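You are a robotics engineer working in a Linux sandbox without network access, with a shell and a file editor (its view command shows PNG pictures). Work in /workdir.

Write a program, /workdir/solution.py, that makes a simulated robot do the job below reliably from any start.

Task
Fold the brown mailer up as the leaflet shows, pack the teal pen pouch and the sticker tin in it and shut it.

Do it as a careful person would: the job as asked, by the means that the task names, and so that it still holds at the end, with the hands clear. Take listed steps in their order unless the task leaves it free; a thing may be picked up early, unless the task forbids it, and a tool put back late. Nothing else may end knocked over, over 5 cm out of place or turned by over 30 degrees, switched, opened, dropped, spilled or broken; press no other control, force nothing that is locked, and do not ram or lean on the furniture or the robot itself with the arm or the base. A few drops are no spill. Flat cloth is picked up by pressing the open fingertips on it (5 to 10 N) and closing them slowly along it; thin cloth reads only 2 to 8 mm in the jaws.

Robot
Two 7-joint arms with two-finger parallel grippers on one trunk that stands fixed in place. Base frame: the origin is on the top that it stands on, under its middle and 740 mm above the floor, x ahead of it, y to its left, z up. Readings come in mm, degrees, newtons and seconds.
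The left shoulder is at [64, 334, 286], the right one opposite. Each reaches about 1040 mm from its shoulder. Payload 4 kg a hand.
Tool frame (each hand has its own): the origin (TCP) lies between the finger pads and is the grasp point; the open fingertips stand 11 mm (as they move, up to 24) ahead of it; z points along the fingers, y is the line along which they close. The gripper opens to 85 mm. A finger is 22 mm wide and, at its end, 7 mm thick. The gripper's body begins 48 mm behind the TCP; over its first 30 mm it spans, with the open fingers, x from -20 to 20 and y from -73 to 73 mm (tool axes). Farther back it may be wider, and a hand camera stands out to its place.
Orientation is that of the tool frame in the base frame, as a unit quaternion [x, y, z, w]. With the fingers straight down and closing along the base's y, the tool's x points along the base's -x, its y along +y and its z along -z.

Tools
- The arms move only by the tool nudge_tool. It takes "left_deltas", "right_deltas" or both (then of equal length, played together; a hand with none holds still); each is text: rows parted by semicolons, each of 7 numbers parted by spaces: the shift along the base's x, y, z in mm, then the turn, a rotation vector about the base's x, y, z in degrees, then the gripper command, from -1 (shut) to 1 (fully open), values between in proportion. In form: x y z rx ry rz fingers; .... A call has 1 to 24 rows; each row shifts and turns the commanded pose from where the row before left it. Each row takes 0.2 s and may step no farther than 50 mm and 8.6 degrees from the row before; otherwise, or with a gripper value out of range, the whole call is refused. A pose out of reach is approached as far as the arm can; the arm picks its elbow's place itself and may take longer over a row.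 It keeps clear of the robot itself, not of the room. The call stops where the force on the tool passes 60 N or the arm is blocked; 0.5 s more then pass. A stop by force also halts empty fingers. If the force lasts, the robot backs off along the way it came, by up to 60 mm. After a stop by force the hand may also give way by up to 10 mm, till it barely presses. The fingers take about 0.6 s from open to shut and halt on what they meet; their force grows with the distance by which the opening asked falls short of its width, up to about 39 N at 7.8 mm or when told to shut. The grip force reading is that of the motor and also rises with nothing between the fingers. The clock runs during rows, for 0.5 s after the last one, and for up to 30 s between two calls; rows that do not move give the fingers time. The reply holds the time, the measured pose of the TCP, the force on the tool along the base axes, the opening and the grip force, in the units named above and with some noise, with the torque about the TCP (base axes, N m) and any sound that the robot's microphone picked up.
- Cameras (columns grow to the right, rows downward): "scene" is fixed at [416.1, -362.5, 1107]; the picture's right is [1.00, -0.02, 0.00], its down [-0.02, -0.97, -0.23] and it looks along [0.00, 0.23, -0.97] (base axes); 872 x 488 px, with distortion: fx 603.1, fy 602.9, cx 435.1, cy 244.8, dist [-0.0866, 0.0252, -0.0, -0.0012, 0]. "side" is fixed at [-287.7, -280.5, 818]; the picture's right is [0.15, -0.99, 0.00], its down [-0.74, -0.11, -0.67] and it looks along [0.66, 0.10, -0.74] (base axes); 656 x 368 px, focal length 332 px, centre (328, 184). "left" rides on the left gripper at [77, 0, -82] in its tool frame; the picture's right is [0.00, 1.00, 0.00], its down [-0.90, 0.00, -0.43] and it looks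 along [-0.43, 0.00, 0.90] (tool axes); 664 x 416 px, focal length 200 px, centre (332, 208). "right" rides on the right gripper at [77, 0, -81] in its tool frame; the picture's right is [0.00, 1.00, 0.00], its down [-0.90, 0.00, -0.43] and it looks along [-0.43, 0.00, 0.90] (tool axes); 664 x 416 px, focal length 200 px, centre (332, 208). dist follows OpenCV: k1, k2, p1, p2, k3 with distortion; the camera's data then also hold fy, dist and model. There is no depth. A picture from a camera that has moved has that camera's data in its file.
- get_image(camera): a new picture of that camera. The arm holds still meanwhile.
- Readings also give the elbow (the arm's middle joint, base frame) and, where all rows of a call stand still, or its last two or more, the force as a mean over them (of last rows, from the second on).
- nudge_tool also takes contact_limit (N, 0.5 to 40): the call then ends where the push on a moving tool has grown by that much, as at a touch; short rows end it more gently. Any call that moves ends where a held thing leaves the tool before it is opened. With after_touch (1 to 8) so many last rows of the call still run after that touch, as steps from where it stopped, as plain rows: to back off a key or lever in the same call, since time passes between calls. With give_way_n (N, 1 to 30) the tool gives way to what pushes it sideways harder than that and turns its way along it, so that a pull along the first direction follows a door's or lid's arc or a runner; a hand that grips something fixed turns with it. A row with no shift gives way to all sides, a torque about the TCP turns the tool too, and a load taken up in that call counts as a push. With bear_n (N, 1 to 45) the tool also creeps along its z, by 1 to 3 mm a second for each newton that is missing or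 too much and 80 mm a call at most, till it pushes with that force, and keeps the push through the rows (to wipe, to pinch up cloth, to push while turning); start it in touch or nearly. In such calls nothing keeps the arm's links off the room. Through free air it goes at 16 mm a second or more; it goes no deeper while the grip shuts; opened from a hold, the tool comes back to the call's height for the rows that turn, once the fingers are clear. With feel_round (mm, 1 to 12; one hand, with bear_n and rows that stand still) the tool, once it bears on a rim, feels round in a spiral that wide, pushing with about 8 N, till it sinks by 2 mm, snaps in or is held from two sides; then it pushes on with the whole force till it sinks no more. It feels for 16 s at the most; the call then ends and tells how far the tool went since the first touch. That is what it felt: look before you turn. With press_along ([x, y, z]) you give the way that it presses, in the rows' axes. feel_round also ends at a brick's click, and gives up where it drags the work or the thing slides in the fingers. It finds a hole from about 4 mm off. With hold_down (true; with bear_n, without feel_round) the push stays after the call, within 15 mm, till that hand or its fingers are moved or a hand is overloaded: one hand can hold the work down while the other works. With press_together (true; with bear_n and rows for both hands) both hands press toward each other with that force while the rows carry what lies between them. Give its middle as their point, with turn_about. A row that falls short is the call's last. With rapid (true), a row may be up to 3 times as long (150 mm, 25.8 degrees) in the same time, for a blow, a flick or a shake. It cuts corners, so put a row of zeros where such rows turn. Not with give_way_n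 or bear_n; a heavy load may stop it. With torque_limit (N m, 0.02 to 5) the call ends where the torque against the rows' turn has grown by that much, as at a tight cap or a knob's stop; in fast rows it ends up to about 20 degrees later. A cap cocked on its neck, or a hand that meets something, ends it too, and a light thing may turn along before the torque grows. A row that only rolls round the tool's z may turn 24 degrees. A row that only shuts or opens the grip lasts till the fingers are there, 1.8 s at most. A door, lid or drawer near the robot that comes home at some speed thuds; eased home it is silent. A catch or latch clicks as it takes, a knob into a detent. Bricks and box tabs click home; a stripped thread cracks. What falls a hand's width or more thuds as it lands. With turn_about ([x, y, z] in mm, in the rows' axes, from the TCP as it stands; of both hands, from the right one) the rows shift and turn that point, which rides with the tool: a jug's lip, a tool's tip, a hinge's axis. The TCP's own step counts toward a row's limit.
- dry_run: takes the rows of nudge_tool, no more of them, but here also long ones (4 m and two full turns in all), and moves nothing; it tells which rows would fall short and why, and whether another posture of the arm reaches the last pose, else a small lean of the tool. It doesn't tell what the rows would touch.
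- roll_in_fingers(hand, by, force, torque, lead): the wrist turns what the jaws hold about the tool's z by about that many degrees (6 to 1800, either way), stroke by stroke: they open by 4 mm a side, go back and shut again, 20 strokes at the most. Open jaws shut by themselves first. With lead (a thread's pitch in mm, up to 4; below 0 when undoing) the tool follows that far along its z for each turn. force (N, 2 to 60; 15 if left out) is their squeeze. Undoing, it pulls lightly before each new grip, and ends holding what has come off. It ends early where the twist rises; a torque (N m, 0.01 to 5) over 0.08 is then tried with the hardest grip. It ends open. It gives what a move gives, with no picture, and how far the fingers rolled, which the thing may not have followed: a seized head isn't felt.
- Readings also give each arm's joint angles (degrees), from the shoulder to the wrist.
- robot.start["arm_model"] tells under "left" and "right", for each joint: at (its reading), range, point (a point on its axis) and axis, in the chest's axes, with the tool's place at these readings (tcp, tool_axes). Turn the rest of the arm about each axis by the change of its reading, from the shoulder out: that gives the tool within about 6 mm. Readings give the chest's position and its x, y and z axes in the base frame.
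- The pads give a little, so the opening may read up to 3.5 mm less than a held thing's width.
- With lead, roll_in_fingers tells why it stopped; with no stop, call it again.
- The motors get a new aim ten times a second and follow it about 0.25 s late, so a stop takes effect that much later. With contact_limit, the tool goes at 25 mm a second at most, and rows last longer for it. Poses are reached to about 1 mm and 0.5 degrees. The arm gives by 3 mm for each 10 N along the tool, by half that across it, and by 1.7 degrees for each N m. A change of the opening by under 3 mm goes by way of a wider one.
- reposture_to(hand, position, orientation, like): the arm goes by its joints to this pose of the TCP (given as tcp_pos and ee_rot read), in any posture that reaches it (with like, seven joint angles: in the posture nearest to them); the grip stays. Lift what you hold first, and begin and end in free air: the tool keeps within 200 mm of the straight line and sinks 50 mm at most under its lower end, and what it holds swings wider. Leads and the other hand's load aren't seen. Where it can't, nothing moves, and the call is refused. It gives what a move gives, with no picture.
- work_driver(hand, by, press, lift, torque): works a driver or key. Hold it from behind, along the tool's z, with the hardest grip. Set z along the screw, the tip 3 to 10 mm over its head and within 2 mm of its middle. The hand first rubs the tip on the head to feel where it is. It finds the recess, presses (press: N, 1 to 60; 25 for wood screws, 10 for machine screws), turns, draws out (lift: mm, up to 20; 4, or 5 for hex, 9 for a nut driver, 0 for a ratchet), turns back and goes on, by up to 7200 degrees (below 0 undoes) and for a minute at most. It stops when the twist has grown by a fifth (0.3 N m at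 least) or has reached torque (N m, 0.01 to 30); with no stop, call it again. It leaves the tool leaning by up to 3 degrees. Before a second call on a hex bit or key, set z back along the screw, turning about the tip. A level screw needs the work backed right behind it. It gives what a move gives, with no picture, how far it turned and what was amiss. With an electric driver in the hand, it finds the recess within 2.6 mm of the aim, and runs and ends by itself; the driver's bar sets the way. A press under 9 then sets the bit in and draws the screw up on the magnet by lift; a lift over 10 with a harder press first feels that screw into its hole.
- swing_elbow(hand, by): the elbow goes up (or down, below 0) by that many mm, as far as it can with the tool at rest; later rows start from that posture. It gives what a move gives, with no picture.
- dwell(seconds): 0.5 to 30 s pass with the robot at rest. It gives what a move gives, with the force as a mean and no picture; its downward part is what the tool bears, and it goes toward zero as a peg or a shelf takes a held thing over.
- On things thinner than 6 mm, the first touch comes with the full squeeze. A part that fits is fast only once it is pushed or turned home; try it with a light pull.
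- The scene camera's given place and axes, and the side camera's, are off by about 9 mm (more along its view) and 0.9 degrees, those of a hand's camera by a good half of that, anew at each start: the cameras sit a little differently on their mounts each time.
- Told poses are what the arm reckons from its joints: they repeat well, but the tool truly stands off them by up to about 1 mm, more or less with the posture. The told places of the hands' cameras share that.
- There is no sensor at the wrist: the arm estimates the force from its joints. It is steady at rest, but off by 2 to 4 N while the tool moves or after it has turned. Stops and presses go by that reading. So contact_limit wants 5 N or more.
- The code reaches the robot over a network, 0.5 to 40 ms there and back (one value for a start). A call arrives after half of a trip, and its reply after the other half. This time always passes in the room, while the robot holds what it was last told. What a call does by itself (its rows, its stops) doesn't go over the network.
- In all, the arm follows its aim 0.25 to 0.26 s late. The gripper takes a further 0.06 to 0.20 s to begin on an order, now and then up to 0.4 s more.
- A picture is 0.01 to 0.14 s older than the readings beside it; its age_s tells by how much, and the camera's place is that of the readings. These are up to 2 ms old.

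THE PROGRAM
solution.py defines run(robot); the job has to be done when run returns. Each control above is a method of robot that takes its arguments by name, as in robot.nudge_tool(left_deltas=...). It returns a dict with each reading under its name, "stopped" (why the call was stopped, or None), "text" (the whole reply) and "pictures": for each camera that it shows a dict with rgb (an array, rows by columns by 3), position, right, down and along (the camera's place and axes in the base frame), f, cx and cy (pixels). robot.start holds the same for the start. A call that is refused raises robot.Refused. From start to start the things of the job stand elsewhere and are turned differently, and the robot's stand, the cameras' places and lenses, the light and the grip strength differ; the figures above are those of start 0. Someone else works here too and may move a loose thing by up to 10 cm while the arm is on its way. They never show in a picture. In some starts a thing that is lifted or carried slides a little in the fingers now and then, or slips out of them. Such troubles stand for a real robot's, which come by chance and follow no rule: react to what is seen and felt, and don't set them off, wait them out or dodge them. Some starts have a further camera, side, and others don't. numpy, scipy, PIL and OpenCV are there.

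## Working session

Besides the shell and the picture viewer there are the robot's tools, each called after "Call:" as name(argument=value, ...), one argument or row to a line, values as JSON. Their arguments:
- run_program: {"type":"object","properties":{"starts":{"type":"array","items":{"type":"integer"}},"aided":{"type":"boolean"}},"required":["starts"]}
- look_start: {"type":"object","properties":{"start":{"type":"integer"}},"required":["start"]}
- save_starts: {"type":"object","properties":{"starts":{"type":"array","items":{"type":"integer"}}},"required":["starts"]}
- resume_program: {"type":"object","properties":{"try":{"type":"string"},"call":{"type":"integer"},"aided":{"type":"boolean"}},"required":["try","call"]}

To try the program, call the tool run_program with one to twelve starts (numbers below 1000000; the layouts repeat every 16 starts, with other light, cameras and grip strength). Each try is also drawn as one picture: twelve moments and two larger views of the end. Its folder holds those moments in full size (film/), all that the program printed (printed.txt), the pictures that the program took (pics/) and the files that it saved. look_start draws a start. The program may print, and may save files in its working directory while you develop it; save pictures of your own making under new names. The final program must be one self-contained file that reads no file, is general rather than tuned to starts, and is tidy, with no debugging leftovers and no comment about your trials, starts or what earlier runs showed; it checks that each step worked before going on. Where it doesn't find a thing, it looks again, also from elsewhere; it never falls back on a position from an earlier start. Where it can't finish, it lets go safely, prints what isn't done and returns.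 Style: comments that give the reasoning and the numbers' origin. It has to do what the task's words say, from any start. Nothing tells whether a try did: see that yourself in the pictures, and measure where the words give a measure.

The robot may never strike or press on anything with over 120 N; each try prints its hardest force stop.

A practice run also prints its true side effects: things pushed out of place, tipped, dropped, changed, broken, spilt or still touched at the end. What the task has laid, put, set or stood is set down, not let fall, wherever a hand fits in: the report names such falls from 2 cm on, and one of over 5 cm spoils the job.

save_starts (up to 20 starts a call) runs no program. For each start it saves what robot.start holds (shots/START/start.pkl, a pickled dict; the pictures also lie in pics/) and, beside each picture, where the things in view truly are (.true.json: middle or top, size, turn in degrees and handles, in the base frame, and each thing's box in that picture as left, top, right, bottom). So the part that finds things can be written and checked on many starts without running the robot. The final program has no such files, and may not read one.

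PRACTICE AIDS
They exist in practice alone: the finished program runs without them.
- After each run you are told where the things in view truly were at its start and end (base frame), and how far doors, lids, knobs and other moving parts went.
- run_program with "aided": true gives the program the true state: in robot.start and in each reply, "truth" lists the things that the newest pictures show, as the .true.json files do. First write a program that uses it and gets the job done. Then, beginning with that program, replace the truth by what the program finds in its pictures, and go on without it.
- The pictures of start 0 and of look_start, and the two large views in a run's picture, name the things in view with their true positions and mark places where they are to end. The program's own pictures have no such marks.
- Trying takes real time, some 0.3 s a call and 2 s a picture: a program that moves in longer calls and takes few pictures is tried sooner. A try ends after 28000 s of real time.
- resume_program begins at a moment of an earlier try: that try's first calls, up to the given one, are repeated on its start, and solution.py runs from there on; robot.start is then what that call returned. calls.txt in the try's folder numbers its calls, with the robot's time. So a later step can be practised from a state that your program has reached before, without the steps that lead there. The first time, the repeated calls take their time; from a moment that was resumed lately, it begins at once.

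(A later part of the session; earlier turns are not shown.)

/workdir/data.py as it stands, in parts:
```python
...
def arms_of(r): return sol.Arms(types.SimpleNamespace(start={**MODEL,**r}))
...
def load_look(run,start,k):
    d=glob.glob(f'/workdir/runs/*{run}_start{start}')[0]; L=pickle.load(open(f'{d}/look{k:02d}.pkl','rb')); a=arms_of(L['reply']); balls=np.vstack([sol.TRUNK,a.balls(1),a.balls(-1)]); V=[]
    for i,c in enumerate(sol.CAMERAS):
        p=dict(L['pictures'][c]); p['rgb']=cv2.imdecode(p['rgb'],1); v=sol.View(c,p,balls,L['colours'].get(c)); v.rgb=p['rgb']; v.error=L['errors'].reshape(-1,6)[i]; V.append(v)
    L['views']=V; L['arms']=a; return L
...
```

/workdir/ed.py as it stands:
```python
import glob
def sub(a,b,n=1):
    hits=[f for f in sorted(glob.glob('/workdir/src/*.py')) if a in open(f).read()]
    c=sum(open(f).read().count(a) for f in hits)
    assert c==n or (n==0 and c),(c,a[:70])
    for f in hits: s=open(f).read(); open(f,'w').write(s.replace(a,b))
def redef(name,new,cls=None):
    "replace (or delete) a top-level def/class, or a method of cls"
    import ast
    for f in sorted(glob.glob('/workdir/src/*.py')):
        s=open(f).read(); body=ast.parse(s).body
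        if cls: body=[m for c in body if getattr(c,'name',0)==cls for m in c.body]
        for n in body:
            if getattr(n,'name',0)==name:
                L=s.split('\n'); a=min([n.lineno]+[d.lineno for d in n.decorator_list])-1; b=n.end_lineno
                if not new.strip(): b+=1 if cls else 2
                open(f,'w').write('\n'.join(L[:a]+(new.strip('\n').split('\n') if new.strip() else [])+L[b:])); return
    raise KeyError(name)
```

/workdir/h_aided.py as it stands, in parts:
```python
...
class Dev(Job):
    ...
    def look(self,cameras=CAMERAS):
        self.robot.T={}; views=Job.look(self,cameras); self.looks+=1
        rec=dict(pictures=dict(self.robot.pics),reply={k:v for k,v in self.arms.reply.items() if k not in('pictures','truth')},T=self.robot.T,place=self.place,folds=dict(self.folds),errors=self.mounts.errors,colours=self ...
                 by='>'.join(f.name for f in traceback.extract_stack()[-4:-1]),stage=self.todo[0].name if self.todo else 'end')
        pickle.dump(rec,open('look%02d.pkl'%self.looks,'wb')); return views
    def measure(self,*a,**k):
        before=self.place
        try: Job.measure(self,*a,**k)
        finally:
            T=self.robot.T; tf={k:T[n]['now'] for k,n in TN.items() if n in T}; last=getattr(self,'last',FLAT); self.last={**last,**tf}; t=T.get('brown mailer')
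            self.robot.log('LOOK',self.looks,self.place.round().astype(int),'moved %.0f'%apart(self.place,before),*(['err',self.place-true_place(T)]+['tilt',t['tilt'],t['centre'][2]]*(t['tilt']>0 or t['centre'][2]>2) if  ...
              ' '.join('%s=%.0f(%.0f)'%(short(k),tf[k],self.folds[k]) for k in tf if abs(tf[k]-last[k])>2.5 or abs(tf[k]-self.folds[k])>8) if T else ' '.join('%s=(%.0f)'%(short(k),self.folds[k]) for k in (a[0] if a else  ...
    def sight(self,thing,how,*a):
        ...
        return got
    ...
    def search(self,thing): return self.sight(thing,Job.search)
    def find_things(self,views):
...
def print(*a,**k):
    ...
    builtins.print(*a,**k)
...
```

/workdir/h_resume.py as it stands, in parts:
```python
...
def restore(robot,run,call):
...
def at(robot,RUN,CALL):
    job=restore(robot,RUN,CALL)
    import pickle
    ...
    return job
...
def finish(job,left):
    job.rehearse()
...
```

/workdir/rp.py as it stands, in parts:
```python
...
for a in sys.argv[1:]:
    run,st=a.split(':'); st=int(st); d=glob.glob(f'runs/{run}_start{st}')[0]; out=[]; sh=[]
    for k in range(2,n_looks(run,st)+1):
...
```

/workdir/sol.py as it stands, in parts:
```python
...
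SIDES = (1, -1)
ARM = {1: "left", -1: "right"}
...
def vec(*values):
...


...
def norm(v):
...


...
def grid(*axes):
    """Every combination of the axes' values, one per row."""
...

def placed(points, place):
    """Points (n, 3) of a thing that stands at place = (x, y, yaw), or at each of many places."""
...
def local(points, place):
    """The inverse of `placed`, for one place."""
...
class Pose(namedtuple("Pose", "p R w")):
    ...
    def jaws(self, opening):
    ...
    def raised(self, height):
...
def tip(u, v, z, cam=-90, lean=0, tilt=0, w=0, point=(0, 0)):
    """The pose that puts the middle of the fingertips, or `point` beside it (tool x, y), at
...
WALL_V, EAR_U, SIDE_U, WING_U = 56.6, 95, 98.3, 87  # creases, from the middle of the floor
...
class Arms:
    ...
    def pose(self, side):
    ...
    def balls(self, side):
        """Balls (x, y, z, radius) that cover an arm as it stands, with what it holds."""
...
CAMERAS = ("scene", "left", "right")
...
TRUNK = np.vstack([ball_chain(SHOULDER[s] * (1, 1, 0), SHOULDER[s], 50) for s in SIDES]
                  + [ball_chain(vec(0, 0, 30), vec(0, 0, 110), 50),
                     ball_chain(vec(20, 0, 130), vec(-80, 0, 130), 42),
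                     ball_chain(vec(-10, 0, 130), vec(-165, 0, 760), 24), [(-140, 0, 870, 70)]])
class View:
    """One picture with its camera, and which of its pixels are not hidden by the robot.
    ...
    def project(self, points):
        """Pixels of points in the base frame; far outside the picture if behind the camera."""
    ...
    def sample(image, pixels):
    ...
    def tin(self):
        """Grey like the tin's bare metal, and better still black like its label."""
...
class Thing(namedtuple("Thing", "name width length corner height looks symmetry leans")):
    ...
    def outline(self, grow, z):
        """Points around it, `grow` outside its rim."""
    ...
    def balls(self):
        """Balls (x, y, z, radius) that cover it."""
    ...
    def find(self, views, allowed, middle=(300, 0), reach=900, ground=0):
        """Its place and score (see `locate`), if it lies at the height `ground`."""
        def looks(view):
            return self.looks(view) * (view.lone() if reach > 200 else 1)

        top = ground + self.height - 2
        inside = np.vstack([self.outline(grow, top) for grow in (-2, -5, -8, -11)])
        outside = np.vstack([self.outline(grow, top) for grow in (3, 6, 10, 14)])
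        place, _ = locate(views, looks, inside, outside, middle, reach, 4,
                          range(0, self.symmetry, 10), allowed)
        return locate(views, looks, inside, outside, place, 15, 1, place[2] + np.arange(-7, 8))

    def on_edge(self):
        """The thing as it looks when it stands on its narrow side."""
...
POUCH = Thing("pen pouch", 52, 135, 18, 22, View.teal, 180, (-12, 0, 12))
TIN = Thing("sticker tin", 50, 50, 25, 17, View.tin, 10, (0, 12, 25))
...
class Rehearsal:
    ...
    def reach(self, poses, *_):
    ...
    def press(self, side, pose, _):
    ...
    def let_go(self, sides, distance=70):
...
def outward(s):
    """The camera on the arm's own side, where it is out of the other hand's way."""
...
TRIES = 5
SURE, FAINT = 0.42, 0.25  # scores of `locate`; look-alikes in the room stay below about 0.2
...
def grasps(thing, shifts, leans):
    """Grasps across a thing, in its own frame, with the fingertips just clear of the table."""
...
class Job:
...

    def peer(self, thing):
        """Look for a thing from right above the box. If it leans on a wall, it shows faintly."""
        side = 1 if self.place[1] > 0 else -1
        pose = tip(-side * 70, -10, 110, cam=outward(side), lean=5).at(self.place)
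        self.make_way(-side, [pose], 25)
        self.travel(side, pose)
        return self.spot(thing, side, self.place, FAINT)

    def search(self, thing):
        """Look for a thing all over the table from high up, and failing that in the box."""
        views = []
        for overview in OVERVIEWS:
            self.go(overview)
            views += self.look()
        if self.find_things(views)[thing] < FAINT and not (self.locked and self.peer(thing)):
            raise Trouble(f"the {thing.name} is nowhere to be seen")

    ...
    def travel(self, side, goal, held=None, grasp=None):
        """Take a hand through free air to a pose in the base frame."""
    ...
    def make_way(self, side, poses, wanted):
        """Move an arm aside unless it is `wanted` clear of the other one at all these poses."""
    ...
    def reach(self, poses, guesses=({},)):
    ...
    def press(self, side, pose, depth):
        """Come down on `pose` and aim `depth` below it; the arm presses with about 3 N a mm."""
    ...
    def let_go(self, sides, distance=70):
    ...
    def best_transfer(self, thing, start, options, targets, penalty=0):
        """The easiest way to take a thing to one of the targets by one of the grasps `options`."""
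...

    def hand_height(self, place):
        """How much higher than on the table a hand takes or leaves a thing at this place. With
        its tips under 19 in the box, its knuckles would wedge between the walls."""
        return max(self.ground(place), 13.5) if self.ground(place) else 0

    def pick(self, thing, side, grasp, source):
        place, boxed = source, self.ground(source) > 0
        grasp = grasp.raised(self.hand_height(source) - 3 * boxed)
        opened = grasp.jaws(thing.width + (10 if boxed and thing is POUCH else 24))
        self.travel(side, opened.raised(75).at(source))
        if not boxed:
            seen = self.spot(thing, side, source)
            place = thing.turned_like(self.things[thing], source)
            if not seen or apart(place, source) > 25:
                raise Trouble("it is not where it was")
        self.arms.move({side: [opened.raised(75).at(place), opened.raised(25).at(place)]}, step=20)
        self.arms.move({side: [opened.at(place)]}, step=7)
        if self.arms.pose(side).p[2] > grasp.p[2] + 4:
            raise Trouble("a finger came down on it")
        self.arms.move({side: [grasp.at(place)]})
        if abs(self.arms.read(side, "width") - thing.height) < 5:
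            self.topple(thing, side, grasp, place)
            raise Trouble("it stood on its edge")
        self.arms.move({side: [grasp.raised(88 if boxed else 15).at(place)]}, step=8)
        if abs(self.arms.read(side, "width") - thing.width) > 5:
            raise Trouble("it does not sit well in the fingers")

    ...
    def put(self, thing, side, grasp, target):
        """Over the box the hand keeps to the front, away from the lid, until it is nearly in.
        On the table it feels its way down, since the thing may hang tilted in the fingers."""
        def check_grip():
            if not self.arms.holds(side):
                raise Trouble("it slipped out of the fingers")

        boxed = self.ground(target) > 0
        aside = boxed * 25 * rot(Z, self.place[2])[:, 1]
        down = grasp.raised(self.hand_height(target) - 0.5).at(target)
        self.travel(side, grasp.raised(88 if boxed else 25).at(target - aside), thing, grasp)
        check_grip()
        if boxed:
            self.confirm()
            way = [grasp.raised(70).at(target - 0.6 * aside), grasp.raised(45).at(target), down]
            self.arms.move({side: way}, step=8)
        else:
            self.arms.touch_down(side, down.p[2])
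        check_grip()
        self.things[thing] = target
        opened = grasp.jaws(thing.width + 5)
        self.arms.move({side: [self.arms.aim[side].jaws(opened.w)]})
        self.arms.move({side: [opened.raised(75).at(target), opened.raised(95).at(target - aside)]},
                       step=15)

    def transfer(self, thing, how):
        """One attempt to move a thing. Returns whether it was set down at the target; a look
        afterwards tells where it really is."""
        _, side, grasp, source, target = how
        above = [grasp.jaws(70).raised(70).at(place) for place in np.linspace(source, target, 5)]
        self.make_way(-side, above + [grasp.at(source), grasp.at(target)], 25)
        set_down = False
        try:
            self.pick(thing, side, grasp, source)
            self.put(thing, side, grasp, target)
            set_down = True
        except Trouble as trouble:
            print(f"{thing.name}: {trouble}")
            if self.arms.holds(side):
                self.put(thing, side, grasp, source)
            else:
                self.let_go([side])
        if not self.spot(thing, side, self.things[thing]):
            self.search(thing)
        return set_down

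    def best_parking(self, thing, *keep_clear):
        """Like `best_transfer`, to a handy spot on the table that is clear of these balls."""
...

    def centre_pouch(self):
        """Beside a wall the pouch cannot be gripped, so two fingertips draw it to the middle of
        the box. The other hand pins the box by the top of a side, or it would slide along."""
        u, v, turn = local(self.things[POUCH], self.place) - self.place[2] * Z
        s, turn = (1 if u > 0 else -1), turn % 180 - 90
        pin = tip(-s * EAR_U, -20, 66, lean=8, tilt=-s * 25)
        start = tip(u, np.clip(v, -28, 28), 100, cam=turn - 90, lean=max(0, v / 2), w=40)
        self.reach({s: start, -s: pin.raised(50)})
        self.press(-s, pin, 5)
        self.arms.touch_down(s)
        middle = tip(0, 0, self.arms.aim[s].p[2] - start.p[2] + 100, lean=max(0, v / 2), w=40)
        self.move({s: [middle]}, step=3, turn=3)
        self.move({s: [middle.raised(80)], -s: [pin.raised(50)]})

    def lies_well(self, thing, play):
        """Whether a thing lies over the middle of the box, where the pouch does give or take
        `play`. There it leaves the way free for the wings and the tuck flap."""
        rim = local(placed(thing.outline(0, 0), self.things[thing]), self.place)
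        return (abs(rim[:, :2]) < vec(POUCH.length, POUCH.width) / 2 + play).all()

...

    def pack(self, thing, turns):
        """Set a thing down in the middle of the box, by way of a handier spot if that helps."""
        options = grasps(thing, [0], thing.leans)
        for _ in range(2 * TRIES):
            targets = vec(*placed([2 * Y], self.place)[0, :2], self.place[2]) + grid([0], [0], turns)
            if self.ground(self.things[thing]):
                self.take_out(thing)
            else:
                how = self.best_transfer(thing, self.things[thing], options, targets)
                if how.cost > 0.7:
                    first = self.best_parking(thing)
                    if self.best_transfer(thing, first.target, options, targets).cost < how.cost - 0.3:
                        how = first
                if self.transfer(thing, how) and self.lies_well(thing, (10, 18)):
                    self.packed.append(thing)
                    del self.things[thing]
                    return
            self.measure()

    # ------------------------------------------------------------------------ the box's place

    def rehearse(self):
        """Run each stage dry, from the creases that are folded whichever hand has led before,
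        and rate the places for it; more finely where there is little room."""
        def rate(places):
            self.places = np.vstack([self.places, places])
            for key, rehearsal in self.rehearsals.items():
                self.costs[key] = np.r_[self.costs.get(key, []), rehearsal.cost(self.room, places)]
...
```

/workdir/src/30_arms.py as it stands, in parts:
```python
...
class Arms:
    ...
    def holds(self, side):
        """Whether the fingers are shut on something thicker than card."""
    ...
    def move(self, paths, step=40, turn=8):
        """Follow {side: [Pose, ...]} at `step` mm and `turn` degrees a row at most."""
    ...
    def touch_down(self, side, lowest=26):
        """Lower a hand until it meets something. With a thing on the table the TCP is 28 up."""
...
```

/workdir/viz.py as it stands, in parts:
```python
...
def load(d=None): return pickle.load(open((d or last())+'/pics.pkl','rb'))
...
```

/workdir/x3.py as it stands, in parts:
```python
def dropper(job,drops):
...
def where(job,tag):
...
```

```bash
cd /workdir; grep -E "SIGHT|LOOK|TRANSFER|FIND|TROUBLE|=====" runs/065_start305/log.txt | cut -c1-150 | sed 's/err .*//' | head -90
```

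```text
===== pack the pen pouch
LOOK 1 [ 316 -142  100] moved 1 
TRANSFER pouch 0.0 -1 y-4 lean12 [ 185 -564  316] [ 313 -142  190]
TROUBLE pen pouch: it slipped out of the fingers
SIGHT 3 pen pouch False expected [ 180. -570.  136.] seen [ 180. -570.  136.] true ([343.0, -161.0, 27.0], -160.0, 49)
FIND pen pouch 0.43 [ 333. -166.    9.] sticker tin 0.70 [291. 271.  -7.]
SIGHT 5 pen pouch None expected [ 180. -570.  136.] seen [ 333. -166.    9.] true ([343.0, -161.0, 27.0], -160.0, 49)
LOOK 6 [ 316 -142  100] moved 1 
SIGHT 7 pen pouch True expected [ 333. -166.    9.] seen [ 342.2 -154.9   21. ] true ([343.0, -161.0, 27.0], -160.0, 49)
LOOK 8 [ 315 -143  100] moved 1 
LOOK 9 [ 316 -144  100] moved 2 
LOOK 11 [ 316 -144  100] moved 1 
LOOK 12 [ 316 -145  100] moved 2 
LOOK 14 [ 315 -144  100] moved 0 
LOOK 15 [ 316 -146  100] moved 2 
LOOK 17 [ 316 -145  100] moved 0 
LOOK 18 [ 316 -146   99] moved 1 
LOOK 20 [ 316 -146  100] moved 0 
LOOK 21 [ 316 -146  100] moved 1 
LOOK 23 [ 316 -147   99] moved 0 
LOOK 24 [ 316 -148   99] moved 2 
LOOK 26 [ 316 -148   99] moved 0 
LOOK 27 [ 316 -149   99] moved 1 
LOOK 29 [ 316 -149   99] moved 0 
LOOK 30 [ 316 -149   99] moved 1 
LOOK 32 [ 316 -149   99] moved 0 
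LOOK 33 [ 317 -149   99] moved 0 
LOOK 34 [ 317 -149   99] moved 0 
===== pack the pen pouch
LOOK 35 [ 317 -149   99] moved 0 
LOOK 37 [ 317 -149   99] moved 0 
LOOK 38 [ 317 -150   99] moved 1 
LOOK 40 [ 316 -150   99] moved 1 
LOOK 41 [ 317 -151   99] moved 2 
LOOK 43 [ 317 -151   99] moved 0 
LOOK 44 [ 317 -152   99] moved 1 
LOOK 46 [ 317 -152   99] moved 0 
LOOK 47 [ 317 -153   98] moved 2 
LOOK 49 [ 317 -153   98] moved 1 
LOOK 50 [ 317 -154   98] moved 2 
LOOK 52 [ 317 -155   98] moved 1 
LOOK 53 [ 317 -155   98] moved 0 
LOOK 55 [ 317 -155   98] moved 0 
LOOK 56 [ 317 -155   98] moved 0 
LOOK 58 [ 317 -155   98] moved 1 
LOOK 59 [ 317 -156   98] moved 2 
LOOK 61 [ 317 -156   98] moved 0 
LOOK 62 [ 318 -157   98] moved 2 
LOOK 64 [ 317 -157   98] moved 1 
LOOK 65 [ 317 -159   97] moved 2 
LOOK 66 [ 317 -158   97] moved 1 
===== pack the pen pouch
LOOK 67 [ 318 -159   97] moved 1 
LOOK 69 [ 317 -158   97] moved 1 
LOOK 70 [ 317 -159   97] moved 1 
LOOK 72 [ 317 -159   97] moved 0 
LOOK 73 [ 318 -160   97] moved 1 
LOOK 75 [ 317 -160   97] moved 1 
LOOK 76 [ 318 -161   97] moved 2 
LOOK 78 [ 317 -161   97] moved 0 
LOOK 79 [ 317 -162   97] moved 0 
TRANSFER pouch 5.1 -1 y0 lean0 [ 322 -160    8] [325  55 180]
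LOOK 82 [ 313 -163   97] moved 5 
TRANSFER pouch 0.0 1 y0 lean0 [324  59   0] [ 310 -163    7]
LOOK 84 [ 313 -162   97] moved 2 
LOOK 86 [ 309 -163   97] moved 5 
===== pack the sticker tin
LOOK 87 [ 309 -164   97] moved 1 
TRANSFER r tin 0.0 1 y-4 lean12 [291 271  53] [ 306 -163   97]
TROUBLE sticker tin: it slipped out of the fingers
SIGHT 89 sticker tin False expected [290. 270.   0.] seen [290. 270.   0.] true ([339.0, -162.0, 26.0], -120.0, 45)
FIND sticker tin 0.15 [290. 270.   0.]
SIGHT 92 sticker tin True expected [290. 270.   0.] seen [ 313.8 -165.6   -7. ] true ([339.0, -162.0, 26.0], -120.0, 45)
SIGHT 92 sticker tin None expected [290. 270.   0.] seen [ 313.8 -165.6   -7. ] true ([339.0, -162.0, 26.0], -120.0, 45)
LOOK 93 [ 309 -163   97] moved 1 
SIGHT 94 sticker tin True expected [ 313.8 -165.6   -7. ] seen [ 314.1 -165.2   -7. ] true ([339.0, -162.0, 26.0], -120.0, 45)
TRANSFER r tin 0.2 -1 y-0 lean0 [ 314 -165   73] [325  20 240]
TROUBLE sticker tin: it does not sit well in the fingers
SIGHT 95 sticker tin False expected [ 314.1 -165.2   -7. ] seen [ 314.1 -165.2   -7. ] true ([347.0, -177.0, 24.0], -119.0, 36)
FIND sticker tin 0.34 [ 338. -179.   -3.]
SIGHT 97 sticker tin None expected [ 314.1 -165.2   -7. ] seen [ 338. -179.   -3.] true ([347.0, -177.0, 24.0], -119.0, 36)
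LOOK 98 [ 315 -158   97] moved 9 
SIGHT 99 sticker tin True expected [ 338. -179.   -3.] seen [ 320.  -163.8    2. ] true ([347.0, -177.0, 24.0], -119.0, 36)
TRANSFER r tin 0.2 -1 y-0 lean0 [ 320 -163   72] [325  20 270]
TROUBLE sticker tin: it does not sit well in the fingers
SIGHT 100 sticker tin False expected [ 320.  -163.8    2. ] seen [ 320.  -163.8    2. ] true ([355.0, -173.0, 24.0], -115.0, 34)
FIND sticker tin 0.37 [ 346. -175.    0.]
SIGHT 102 sticker tin None expected [ 320.  -163.8    2. ] seen [ 346. -175.    0.] true ([355.0, -173.0, 24.0], -115.0, 34)
LOOK 103 [ 323 -149   97] moved 12 
SIGHT 104 sticker tin True expected [ 346. -175.    0.] seen [ 357.5 -171.7    0. ] true ([355.0, -173.0, 24.0], -115.0, 34)
```

```bash
cd /workdir; grep -E "centre_pouch|touch_down" runs/065_start305/log.txt | head -12 | cut -c1-200; grep -A14 "TRANSFER pouch 5.1" runs/065_start305/log.txt | cut -c1-150;  grep -A40 "SIGHT 104" runs/065_start305/log.txt | cut -c1-150| grep -v reposture; cat > q.py <<'E'
from data import *
import cv2,numpy as np,pickle
rows=[]
for ks in ((7,10,13),(92,99,104)):
    row=[]
    for k in ks:
        L=pickle.load(open('runs/065_start305/look%02d.pkl'%k,'rb')); T=L['T']; print(k,[(sol.local(np.array(T[n]['centre']),L['place']),T[n]['tilt']) for n in ('teal pen pouch','sticker tin') if n in T])
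        row.append(cv2.imdecode(L['pictures']['right']['rgb'],-1)[:260,130:530])
    rows.append(np.hstack(row))
cv2.imwrite('v/a.png',cv2.resize(np.vstack(rows)[...,::-1],None,fx=1.3,fy=1.3))
E
python3 q.py
```

```text
337 558s centre_pouch>press l*[95 -20 77] F[-3 -4 1] w0 r[-16 -24 100] F[3 -3 1] w40
338 560s centre_pouch>press l*[94 -20 67] F[-2 -1 13] w0 r[-16 -24 100] F[3 -3 1] w40
339 564s centre_pouch>touch_down l[94 -20 67] F[-3 -4 2] w0 r*[-15 -24 25] F[1 -1 1] w40 | stopped: stopped in row 4 (right hand): the force on the tool changed by as much as was asked; the commanded 
340 567s take_out>centre_pouch l[94 -20 67] F[-3 -4 1] w0 r*[-0 -0 25] F[-1 -0 -1] w40
341 568s take_out>centre_pouch l*[94 -19 117] F[-2 -4 0] w0 r*[1 -1 106] F[2 -0 -0] w40
353 586s centre_pouch>press l*[96 -20 78] F[-2 -5 0] w0 r[-20 -28 99] F[0 0 -1] w40
354 588s centre_pouch>press l*[94 -20 67] F[0 -1 12] w0 r[-20 -28 100] F[0 0 -1] w40
355 592s centre_pouch>touch_down l[95 -20 68] F[-1 -3 2] w0 r*[-20 -27 25] F[-0 1 -1] w40 | stopped: stopped in row 4 (right hand): the force on the tool changed by as much as was asked; the commanded
356 595s take_out>centre_pouch l[95 -20 67] F[-1 -5 2] w0 r*[1 -1 26] F[-2 -1 -0] w40
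357 596s take_out>centre_pouch l*[95 -20 116] F[-4 -3 0] w0 r*[1 -1 106] F[2 1 -0] w40
369 614s centre_pouch>press l*[95 -19 77] F[-2 -4 1] w0 r[-20 -26 100] F[1 -1 0] w40
370 616s centre_pouch>press l*[94 -20 67] F[-2 -0 13] w0 r[-20 -26 100] F[1 -0 1] w40
TRANSFER pouch 5.1 -1 y0 lean0 [ 322 -160    8] [325  55 180]
716 1182s travel>go_to l*[392 -119 260] F[-4 -6 1] w40 r[70 -10 110] F[-2 0 1] w0
717 1186s travel>go_to l[392 -119 260] F[-4 -6 0] w40 r*[0 -5 92] F[-1 0 1] w62
718 1187s transfer>pick l[392 -119 260] F[-4 -6 0] w40 r*[0 -5 42] F[-1 -0 2] w62
719 1188s transfer>pick l[392 -119 260] F[-4 -6 0] w40 r*[-0 -6 19] F[-0 0 6] w62
720 1190s transfer>pick l[392 -119 260] F[-4 -6 0] w40 r*[1 -9 18] F[-1 -2 10] w50
721 1193s transfer>pick l[392 -119 260] F[-4 -6 0] w40 r*[0 -5 104] F[-0 -0 -1] w50
722 1198s travel>go_to l[392 -119 260] F[-4 -6 0] w40 r*[213 -25 158] F[-1 1 -0] w50
723 1200s travel>go_to l[392 -119 260] F[-4 -6 0] w40 r*[214 -35 29] F[-0 1 -1] w50
724 1202s put>touch_down l[392 -119 260] F[-4 -6 0] w40 r*[214 -34 16] F[-1 0 2] w50 | stopped: stopped in row 1 (right hand): the force on the tool c
725 1203s p>put l[392 -119 260] F[-4 -6 -0] w40 r*[214 -34 17] F[-1 0 1] w57
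726 1205s p>put l[392 -119 260] F[-4 -6 0] w40 r*[215 -34 101] F[-0 -1 -1] w57
LOOK 82 [ 313 -163   97] moved 5 err [-0.2  0.9  0.1] 
TRANSFER pouch 0.0 1 y0 lean0 [324  59   0] [ 310 -163    7]
731 1210s travel>go_to l[392 -125 260] F[-4 -6 0] w40 r*[-76 -145 261] F[-0 -1 2] w40
SIGHT 104 sticker tin True expected [ 346. -175.    0.] seen [ 357.5 -171.7    0. ] true ([355.0, -173.0, 24.0], -115.0, 34)
TRANSFER r tin 0.6 -1 y-0 lean0 [ 357 -171  100] [325  20  30]
837 1351s travel>go_to l[226 -125 380] F[-4 -5 -0] w0 r*[-27 -33 108] F[1 -2 2] w74
838 1352s transfer>pick l[226 -124 380] F[-4 -5 -0] w0 r*[-27 -32 57] F[1 -1 2] w74
839 1353s transfer>pick l[226 -125 380] F[-4 -5 -0] w0 r*[-27 -33 33] F[0 -1 2] w74
840 1355s transfer>pick l[226 -125 380] F[-4 -5 0] w0 r*[-27 -33 26] F[0 -1 2] w50
841 1358s transfer>pick l[226 -125 380] F[-4 -5 0] w0 r*[-27 -32 115] F[1 -0 1] w50
842 1362s travel>go_to l[226 -124 380] F[-3 -5 0] w0 r*[167 -22 29] F[-1 -2 2] w50
843 1363s put>touch_down l[226 -125 380] F[-3 -5 1] w0 r*[168 -22 23] F[1 0 -2] w50 | stopped: stopped in row 1 (right hand): the force on the tool ch
844 1364s p>put l[226 -125 380] F[-3 -5 1] w0 r*[168 -22 24] F[1 0 -2] w55
845 1366s p>put l[226 -125 380] F[-3 -5 1] w0 r*[167 -23 101] F[1 1 0] w55
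LOOK 106 [ 323 -149   97] moved 1 err [-0.2  2.1  0.2] 
TRANSFER r tin 0.0 1 y0 lean0 [326  24   0] [ 320 -148   97]
850 1370s travel>go_to l[224 -126 380] F[-3 -5 0] w0 r*[-90 -132 260] F[2 1 -1] w40
851 1375s travel>go_to l*[172 -25 86] F[-4 -3 0] w74 r[-90 -132 259] F[2 1 -1] w40
853 1376s transfer>pick l*[173 -24 35] F[-3 -4 0] w74 r[-90 -132 259] F[2 1 -1] w40
854 1378s transfer>pick l*[173 -24 10] F[-3 -3 -0] w74 r[-90 -132 259] F[2 1 -1] w40
855 1379s transfer>pick l*[173 -24 4] F[-3 -4 0] w50 r[-90 -132 259] F[2 1 -1] w40
856 1380s transfer>pick l*[173 -24 20] F[-3 -3 1] w50 r[-90 -132 259] F[1 1 -1] w40
857 1385s travel>go_to l*[-0 -23 93] F[-3 -5 0] w50 r[-90 -132 259] F[1 1 -1] w40
LOOK 108 [ 323 -149   97] moved 2 err [ 0.1  1.3 -0.2] 
861 1388s p>put l*[0 2 30] F[-4 -6 0] w50 r[-88 -133 259] F[1 1 -1] w40
862 1389s p>put l*[0 2 31] F[-3 -6 0] w55 r[-88 -133 259] F[1 1 -1] w40
863 1391s p>put l*[1 -24 102] F[-4 -5 -1] w55 r[-88 -133 259] F[1 1 -1] w40
LOOK 110 [ 323 -149   97] moved 0 err [ 0.   1.3 -0.1] 
7 [(array([-23.5, -23.1,  27. ]), 49), (array([408.8, -47.6,   9. ]), 0)]
10 [(array([-22. , -28.1,  14. ]), 0), (array([411. , -47.4,   9. ]), 0)]
13 [(array([-20. , -26.5,  14. ]), 0), (array([411.8, -46.7,   9. ]), 0)]
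92 [(array([-0.1,  1.8, 14. ]), 0), (array([ -2.1, -30.2,  26. ]), 45)]
99 [(array([-0.4,  6.1, 14. ]), 0), (array([-22.7, -29.5,  24. ]), 36)]
104 [(array([ 0.5,  7.5, 14. ]), 0), (array([-27.9, -29.4,  24. ]), 34)]
```

View /workdir/v/a.png

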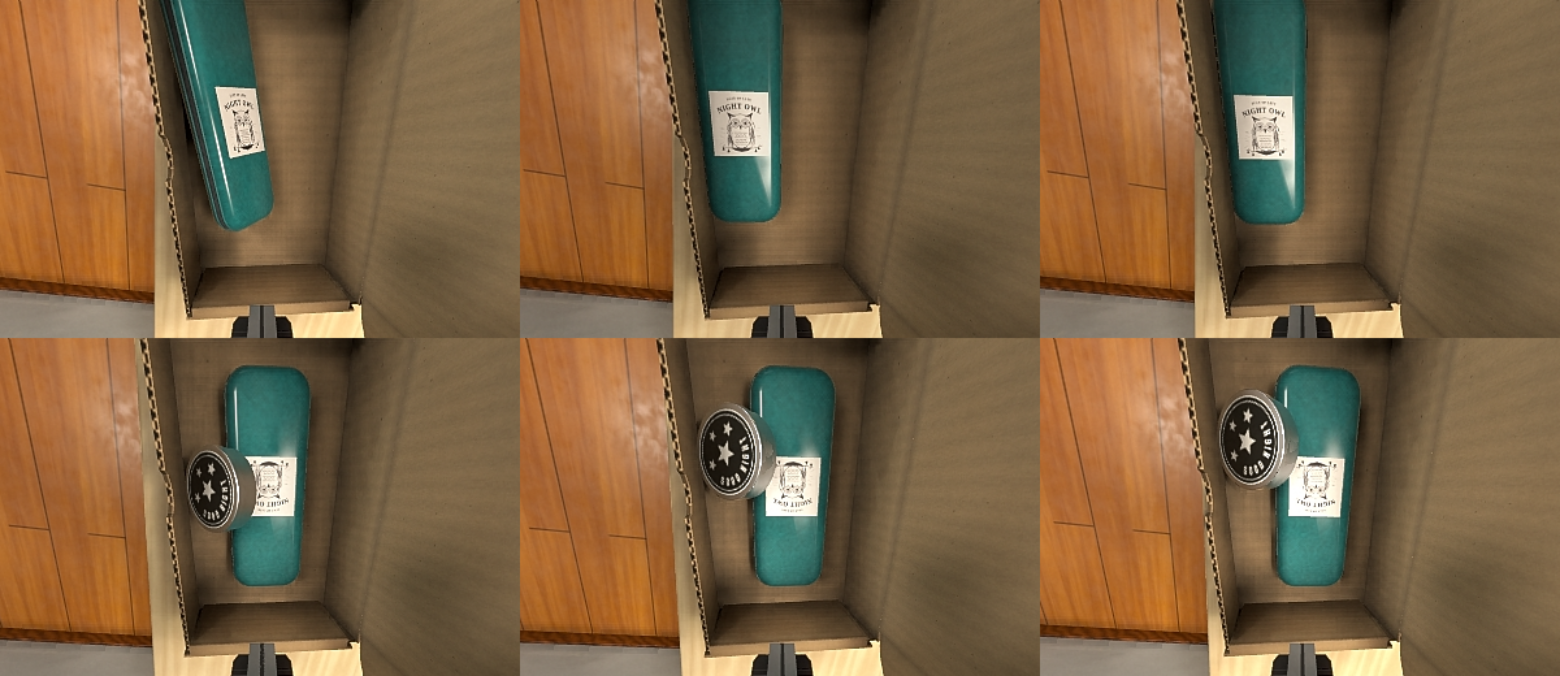

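```bash
cd /workdir; grep -nE "LOOK|SIGHT|FIND" runs/063_start498/log.txt | cut -c1-120; ls runs/063_start498/look*; cat > q.py <<'E'
from data import *
from sol import *
def one(run,st,k,cam):
    d=glob.glob(f'runs/{run}_start{st}')[0]; L=pickle.load(open(f'{d}/look{k:02d}.pkl','rb')); a=arms_of(L['reply']); balls=np.vstack([TRUNK,a.balls(1),a.balls(-1)])
    p=dict(L['pictures'][cam]); p['rgb']=cv2.imdecode(p['rgb'],1); v=View(cam,p,balls,L['colours'].get(cam)); v.error=L['errors'].reshape(-1,6)[CAMERAS.index(cam)]
    T=L['T']; out=[]
    for n,z in (('teal pen pouch',11),('sticker tin',8)):
        if n in T:
            px=v.project(np.array(T[n]['centre'])+grid(range(-12,13,3),range(-12,13,3),[z])); out.append('%s z%.0f %s'%(n[-3:],T[n]['centre'][2],np.percentile(v.sample(v.light,px),(20,50,80))))
    sc=[]
    for lim in (9,0.1,-0.1,-0.3):
        t=TIN._replace(looks=lambda v:v.tin()*(v.light<lim)); pl,s=t.find([v],None,L['place'][:2],80,25); sc.append('%.2f/%.0f'%(s,norm(pl[:2]-T['sticker tin']['centre'][:2]) if 'sticker tin' in T else -1))
    print(run,st,k,*out,*sc)
for k in (92,99,104,85,109): one('065',305,k,'right' if k in(92,99,104) else 'left')
for d in ['063_start498','062_start507']+[g[5:] for g in sorted(glob.glob('runs/05[49]_start*'))]:
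    for f in sorted(glob.glob(f'runs/{d}/look*.pkl')):
        L=pickle.load(open(f,'rb'))
        if L['by'].endswith(('transfer>spot>sight>spot','spot>sight>spot')) and L['stage'].startswith('pack') and 'teal pen pouch' in L['T'] and L['T']['teal pen pouch']['centre'][2]==14:
            a=arms_of(L['reply']); s=min(SIDES,key=lambda s:norm(a.pose(s).p[:2]-L['place'][:2]))
            if norm(a.pose(s).p[:2]-L['place'][:2])<50: one(d[:3],d[9:],int(f[-6:-4]),ARM[s])
E
python3 q.py
```

```text
1:LOOK 1 [321 159  80] moved 2 err [-1.9 -1.2 -0.1] front=84(84) back=84(84) fe+=89(90) t+=91(90) i+=88(90) fe-=89(90) t
6:FIND sticker tin 0.49 [471.  39.  -3.]
7:SIGHT 3 sticker tin None expected [473.  39.   0.] seen [471.  39.  -3.] true ([473.0, 39.0, 9.0], -146.0, 180)
12:LOOK 4 [320 159  80] moved 1 err [-2.7 -1.  -0.3] be+=89(90) o+=90(90) be-=89(90) o-=90(90)
16:SIGHT 5 sticker tin True expected [471.  39.  -3.] seen [471.  41.  -3.] true ([473.0, 39.0, 9.0], -146.0, 180)
22:LOOK 6 [321 161  80] moved 2 err [-1.2  0.2 -0.1] 
26:SIGHT 7 sticker tin True expected [318.  159.7  79.9] seen [318.  159.7  -7. ] true ([320.0, 159.0, 34.0], -63.0, 180
27:LOOK 8 [321 161  80] moved 0 err [-1.5  0.4 -0.1] 
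28:LOOK 9 [321 161  80] moved 0 err [-1.7  0.5 -0. ] 
runs/063_start498/look01.pkl
runs/063_start498/look02.pkl
runs/063_start498/look03.pkl
runs/063_start498/look04.pkl
runs/063_start498/look05.pkl
runs/063_start498/look06.pkl
runs/063_start498/look07.pkl
runs/063_start498/look08.pkl
runs/063_start498/look09.pkl
065 305 92 uch z14 [-0.   0.3  0.4] tin z26 [-1.7 -0.9 -0.2] 0.35/25 0.39/2 0.38/1 0.35/2
065 305 99 uch z14 [0.3 0.4 0.4] tin z24 [-1.6 -1.2 -0.1] 0.34/30 0.38/1 0.32/3 0.27/3
065 305 104 uch z14 [0.3 0.4 0.5] tin z24 [-1.5 -1.2 -0.3] 0.34/3 0.35/3 0.30/4 0.26/4
065 305 85 uch z14 [0.2 0.3 0.4] tin z9 [-1.7 -1.7 -1.6] 0.27/440 0.24/380 0.24/380 0.24/380
065 305 109 uch z14 [-0.4 -0.1  0.1] tin z34 [-0.4 -0.1  0.1] 0.55/2 0.32/8 0.24/65 0.24/65
063 498 7 uch z14 [-0.1 -0.   0.1] tin z34 [-0.1 -0.   0.1] 0.53/2 0.41/2 0.24/68 0.24/68
062 507 14 uch z14 [-0.3 -0.3 -0.2] tin z9 [0. 0. 0.] 0.24/408 0.24/408 0.24/408 0.24/408
062 507 20 uch z14 [-1.  -0.4  0.1] tin z34 [-1.2 -1.  -0.2] 0.64/0 0.55/4 0.48/4 0.41/5
054 212 35 uch z14 [0.5 0.5 0.5] tin z9 [0. 0. 0.] 0.32/300 0.23/394 0.23/394 0.23/394
054 212 41 uch z14 [-0.8 -0.2  0.2] tin z34 [-1.  -0.6  0. ] 0.57/5 0.50/8 0.40/9 0.30/10
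054 222 38 uch z14 [-0.5 -0.4 -0.2] tin z9 [-1.  -0.9 -0.3] 0.32/177 0.32/177 0.26/183 0.24/253
054 222 44 uch z14 [-1.7 -1.  -0.3] tin z34 [-1.7 -1.5 -0.3] 0.51/2 0.50/2 0.46/4 0.39/4
054 306 34 uch z14 [0.1 0.1 0.2] tin z9 [-1.2 -0.8 -0.3] 0.39/326 0.25/331 0.25/331 0.25/331
054 306 40 uch z14 [-1.4 -0.7 -0.1] tin z34 [-1.5 -1.2 -0.3] 0.59/1 0.55/1 0.48/1 0.44/2
054 309 32 uch z14 [0.3 0.4 0.5] tin z9 [0. 0. 0.] 0.33/432 0.24/494 0.24/494 0.24/494
054 309 43 uch z14 [-1.  -0.4  0.3] tin z34 [-1.1 -0.7 -0.1] 0.59/4 0.51/9 0.43/10 0.34/10
054 310 41 uch z14 [0.1 0.2 0.3] tin z9 [0. 0. 0.] 0.27/533 0.24/483 0.24/483 0.24/483
054 310 47 uch z14 [-0.1  0.1  0.4] tin z34 [-0.5 -0.2  0.1] 0.51/1 0.31/8 0.24/62 0.24/62
054 319 66 uch z14 [-0.   0.1  0.2] tin z9 [0. 0. 0.] 0.31/650 0.24/735 0.24/735 0.24/735
054 319 72 uch z14 [-0.9 -0.4  0.1] tin z34 [-1.1 -0.7 -0. ] 0.55/2 0.43/5 0.36/6 0.30/7
059 212 39 uch z14 [0.4 0.5 0.5] 0.32/-1 0.24/-1 0.24/-1 0.24/-1
059 212 45 uch z14 [-0.7 -0.3  0.1] tin z34 [-1.2 -0.8 -0.1] 0.60/4 0.57/6 0.49/8 0.37/8
059 305 34 uch z14 [0.2 0.4 0.4] tin z9 [0. 0. 0.] 0.30/401 0.23/494 0.23/494 0.23/494
059 305 40 uch z14 [-0.7 -0.5  0.1] tin z34 [-0.9 -0.8 -0.1] 0.62/1 0.51/4 0.45/4 0.38/5
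059 313 34 uch z14 [0.2 0.4 0.4] tin z9 [0. 0. 0.] 0.30/405 0.24/468 0.24/468 0.24/468
059 313 40 uch z14 [-0.9 -0.4  0.3] tin z34 [-1.  -0.7 -0.1] 0.60/1 0.51/5 0.43/7 0.34/7
059 317 35 uch z14 [0.3 0.4 0.4] tin z9 [0. 0. 0.] 0.32/463 0.24/523 0.24/523 0.24/523
059 317 41 uch z14 [-0.8 -0.2  0.2] tin z34 [-1.  -0.7 -0. ] 0.60/0 0.51/4 0.42/5 0.31/6
059 319 34 uch z14 [0.  0.2 0.2] tin z9 [0. 0. 0.] 0.32/651 0.24/711 0.24/711 0.24/711
059 319 40 uch z14 [-0.9 -0.4  0.1] tin z34 [-1.1 -0.9 -0.2] 0.55/2 0.43/4 0.36/5 0.31/6
059 320 35 uch z14 [-0.4 -0.3 -0.2] tin z9 [0. 0. 0.] 0.38/510 0.38/510 0.38/510 0.18/509
059 320 41 uch z14 [-1.2 -0.5 -0.2] tin z34 [-1.4 -0.8 -0.2] 0.59/1 0.58/1 0.51/2 0.34/5
059 322 37 uch z14 [0.2 0.4 0.5] tin z9 [-1.  -0.6 -0.1] 0.34/330 0.23/333 0.23/333 0.23/333
059 322 43 uch z14 [-1.7 -1.  -0.3] tin z34 [-1.7 -1.4 -0.6] 0.62/2 0.61/3 0.59/3 0.54/4
```

```bash
cd /workdir; cat > e.py <<'E'
from ed import *
redef('spot','''
    def spot(self, thing, side, place):
        """Look for a thing near a place, from the hand above it. Returns whether it is seen."""
        views, ground = self.look([ARM[side]]), self.ground(place)
        if ground:
            sights = [thing.find(views, None, place[:2], 70, ground)]
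        else:
            sights = [shape.find(views, partial(self.may_lie, thing), place[:2], 130)
                      for shape in (thing, thing.on_edge())]
        place, score = max(sights, key=lambda sight: sight[1])
        if score > SURE:
            self.things[thing] = place
        return score > SURE
''',cls='Job')
redef('peer','''
    def peer(self, thing):
        """Look for a thing from right above the box. Returns whether it is seen. It shows only
        faintly if it leans on a wall, but so does the pouch's label in the middle."""
        side, middle = 1 if self.place[1] > 0 else -1, self.place[:2]
        pose = tip(-side * 60, -10, 120, cam=outward(side), lean=5).at(self.place)
        self.make_way(-side, [pose], 25)
        self.travel(side, pose)
        if self.spot(thing, side, self.place):
            return True
        place, score = thing.find(self.look([ARM[side]]), lambda p: norm(p[..., :2] - middle) > 24,
                                  middle, 80, self.ground(self.place))
        if score > FAINT:
            self.things[thing] = place
        return score > FAINT
''',cls='Job')
sub('''        if self.find_things(views)[thing] < FAINT and not (self.locked and self.peer(thing)):
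''','''        seen = self.find_things(views)[thing] > FAINT
        if self.locked and (not seen or self.ground(self.things[thing])):
            seen = self.peer(thing)
        if not seen:
''')
sub('''place, 15, 1, place[2] + np.arange(-7, 8))''','''place, 15, 1, place[2] + np.arange(-7, 8),
                      allowed)''')
redef('hand_height','',cls='Job')
sub('''        place, boxed = source, self.ground(source) > 0
        grasp = grasp.raised(self.hand_height(source) - 3 * boxed)
        opened = grasp.jaws(thing.width + (10 if boxed and thing is POUCH else 24))
''','''        place, boxed = source, self.ground(source) > 0
        grasp = grasp.raised(self.ground(source) - 3 * boxed)  # it may have slid off the pouch
        opened = grasp.jaws(thing.width + 24)
''')
sub('''        down = grasp.raised(self.hand_height(target) - 0.5).at(target)
        self.travel(side, grasp.raised(88 if boxed else 25)''','''        down = grasp.raised(boxed * max(self.ground(target), 13.5) - 0.5).at(target)
        self.travel(side, grasp.raised(88 if boxed else 20)''')
sub('''until it is nearly in.
        On the table it''','''until it is nearly in.
        It opens with its tips 19 over the table: any deeper, its knuckles wedge between the walls.
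        On the table it''')
redef('centre_pouch','''
    def centre_pouch(self):
        """Beside a wall the pouch cannot be gripped, so two fingertips draw it to the middle of
        the box. The other hand pins the box by the top of a side, or it would slide along."""
        u, v, turn = local(self.things[POUCH], self.place) - self.place[2] * Z
        s, lean = 1 if u > 0 else -1, max(0, v / 2)
        pin = tip(-s * EAR_U, -20, 66, lean=8, tilt=-s * 25)
        above = tip(u, np.clip(v, -28, 28), 100, cam=turn % 180 - 180, lean=lean, w=40)
        self.reach({s: above, -s: pin.raised(50)})
        self.arms.touch_down(s)
        depth = above.p[2] - self.arms.aim[s].p[2] + 4
        self.press(-s, pin, 6)
        self.move({s: [above.raised(-depth), tip(0, 0, 100 - depth, lean=lean, w=40)]}, step=3, turn=3)
        self.move({s: [tip(0, 0, 110, lean=lean, w=40)], -s: [pin.raised(50)]})
        self.peer(POUCH)
''',cls='Job')
redef('lies_well','',cls='Job')
redef('take_out','',cls='Job')
redef('transfer','''
    def transfer(self, thing, how):
        """One attempt to move a thing; a look afterwards tells where it really is."""
        _, side, grasp, source, target = how
        above = [grasp.jaws(70).raised(70).at(place) for place in np.linspace(source, target, 5)]
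        self.make_way(-side, above + [grasp.at(source), grasp.at(target)], 25)
        try:
            self.pick(thing, side, grasp, source)
            self.put(thing, side, grasp, target)
        except Trouble as trouble:
            print(f"{thing.name}: {trouble}")
            if self.arms.holds(side):
                self.put(thing, side, grasp, source)
            else:
                self.let_go([side])
        if not self.spot(thing, side, self.things[thing]):
            self.search(thing)
''',cls='Job')
redef('pack','''
    def pack(self, thing, turns):
        """Set a thing down in the middle of the box, by way of a handier spot if that helps. It
        lies well if it leaves 10 mm along the walls for the wings and the tuck flap. If it has
        slipped and lies askew in the box, the pouch is drawn straight and the tin taken out."""
        options = grasps(thing, [0], thing.leans)
        for _ in range(2 * TRIES):
            start = self.things[thing]
            rim = local(placed(thing.outline(0, 0), start), self.place)
            if (abs(rim[:, :2]) < (78, 45)).all():
                self.packed.append(thing)
                del self.things[thing]
                return
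            targets = vec(*placed([2 * Y], self.place)[0, :2], self.place[2]) + grid([0], [0], turns)
            if not self.ground(start):
                how = self.best_transfer(thing, start, options, targets)
                if how.cost > 0.7:
                    first = self.best_parking(thing)
                    if self.best_transfer(thing, first.target, options, targets).cost < how.cost - 0.3:
                        how = first
                self.transfer(thing, how)
            elif thing is POUCH:
                self.centre_pouch()
            else:
                self.transfer(thing, self.best_parking(thing))
            self.measure()
''',cls='Job')
E
python3 e.py; cat > y3.py <<'E'
def run(robot):
    job=restore(robot,'059_start305',282); dropper(job,{POUCH:(-55,-20,-20),TIN:(8,-27,0)}); finish(job,3); where(job,'end')
E
./mk h_aided.py h_resume.py x3.py y3.py; python3 -c "import solution"
```

```text
(no output)
```

Call:
resume_program(
  try="059_start305",
  call=282,
  aided=true,
)

```text
start 305: the program ran to its end; ended at 899 s after 258 calls; force stops 0; side effects: none; picture: runs/066_start305/film.png
truly, at the start (base frame, mm): brown mailer middle [252.0, -183.0, 2.0], turned 125.0 degrees; teal pen pouch middle [182.0, -568.0, 11.0], turned -44.0 degrees; brown mailer inside top [249.0, -186.0, 3.0], turned 125.0 degrees; sticker tin middle [260.0, 86.0, 9.0], turned 59.0 degrees; brown mailer front wall middle [324.0, -133.0, 2.0], turned to 0.0 degrees (shut 90.0, open 0.0); brown mailer right front ear middle [255.0, -36.0, 2.0], turned to -0.0 degrees (shut 90.0, open 0.0); brown mailer left front ear middle [392.0, -233.0, 2.0], turned to -0.0 degrees (shut 90.0, open 0.0); brown mailer right outer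 wall middle [178.0, -77.0, 2.0], turned to -0.0 degrees (shut 90.0, open 0.0); brown mailer right wall top middle [158.0, -48.0, 2.0], turned to 0.0 degrees (shut 90.0, open 0.0); brown mailer right inner wall middle [139.0, -20.0, 2.0], turned to 0.0 degrees (shut 90.0, open 0.0); brown mailer left outer wall middle [326.0, -290.0, 2.0], turned to -0.0 degrees (shut 90.0, open 0.0); brown mailer back wall middle [180.0, -234.0, 2.0], turned to -0.0 degrees (shut 90.0, open 0.0); brown mailer left wall top middle [346.0, -319.0, 2.0], turned to -0.0 degrees (shut 90.0, open 0.0); brown mailer right back ear middle [113.0, -134.0, 2.0], turned to 0.0 degrees (shut 90.0, open 0.0); brown mailer left inner wall middle [366.0, -347.0, 2.0], turned to -0.0 degrees (shut 90.0, open 0.0); brown mailer left back ear middle [249.0, -331.0, 2.0], turned to 0.0 degrees (shut 90.0, open 0.0)
truly, at the end (base frame, mm): brown mailer middle [352.0, 54.0, 2.0], turned -28.0 degrees; teal pen pouch middle [295.0, 53.0, 48.0], turned 61.0 degrees; brown mailer inside top [354.0, 58.0, 3.0], turned -28.0 degrees; sticker tin middle [292.0, 269.0, 9.0], turned -171.0 degrees; brown mailer tuck flap middle [384.0, 115.0, 202.0], turned to 1.3 degrees (shut 90.0, open 0.0); brown mailer lid middle [382.0, 111.0, 119.0], turned to 1.0 degrees (shut 90.0, open 0.0); brown mailer right lid wing middle [480.0, 60.0, 120.0], turned to 0.1 degrees (shut 90.0, open 0.0); brown mailer left lid wing middle [285.0, 163.0, 120.0], turned to 0.1 degrees (shut 90.0, open 0.0); brown mailer right wall top middle [436.0, 10.0, 64.0], turned to 92.1 degrees (shut 90.0, open 0.0); brown mailer left wall top middle [268.0, 99.0, 64.0], turned to 93.6 degrees (shut 90.0, open 0.0); brown mailer back wall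 middle [380.0, 106.0, 33.0], turned to 85.5 degrees (shut 90.0, open 0.0); brown mailer right inner wall middle [433.0, 11.0, 33.0], turned to 87.2 degrees (shut 90.0, open 0.0); brown mailer right outer wall middle [439.0, 8.0, 33.0], turned to 89.6 degrees (shut 90.0, open 0.0); brown mailer front wall middle [326.0, 5.0, 33.0], turned to 91.2 degrees (shut 90.0, open 0.0); brown mailer left inner wall middle [271.0, 97.0, 33.0], turned to 85.7 degrees (shut 90.0, open 0.0); brown mailer left outer wall middle [265.0, 100.0, 33.0], turned to 89.6 degrees (shut 90.0, open 0.0)
truly, parts that move: brown mailer front wall turns from 90 (shut) to 0 (open) degrees: 0 at the start, 0 to 91.2 on the way, 91.2 at the end; brown mailer right front ear turns from 90 (shut) to 0 (open) degrees: -0 at the start, -0 to 89.5 on the way, 89.5 at the end; brown mailer left front ear turns from 90 (shut) to 0 (open) degrees: -0 at the start, -0 to 89.5 on the way, 89.5 at the end; brown mailer right outer wall turns from 90 (shut) to 0 (open) degrees: -0 at the start, -0 to 90.4 on the way, 89.6 at the end; brown mailer right wall top turns from 90 (shut) to 0 (open) degrees: 0 at the start, 0 to 92.4 on the way, 92.1 at the end; brown mailer right inner wall turns from 90 (shut) to 0 (open) degrees: 0 at the start, 0 to 87.2 on the way, 87.2 at the end; brown mailer left outer wall turns from 90 (shut) to 0 (open) degrees: -0 at the start, -0 to 89.6 on the way, 89.6 at the end; brown mailer back wall turns from 90 (shut) to 0 (open) degrees: -0 at the start, -0 to 85.5 on the way, 85.5 at the end
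dropped 311 pouch [-49. -15.  48.] yaw 78 tilt 35
312 pen pouch: it slipped out of the fingers
516 pack the pen pouch: the box does not look as it should
523 pack the pen pouch: the box does not look as it should
530 pack the pen pouch: the box does not look as it should
537 pack the pen pouch: the box does not look as it should
FAIL pack the pen pouch Trouble('could not pack the pen pouch')
end 540 pouch [-50. -27.  48.] yaw 89 tilt 36
```

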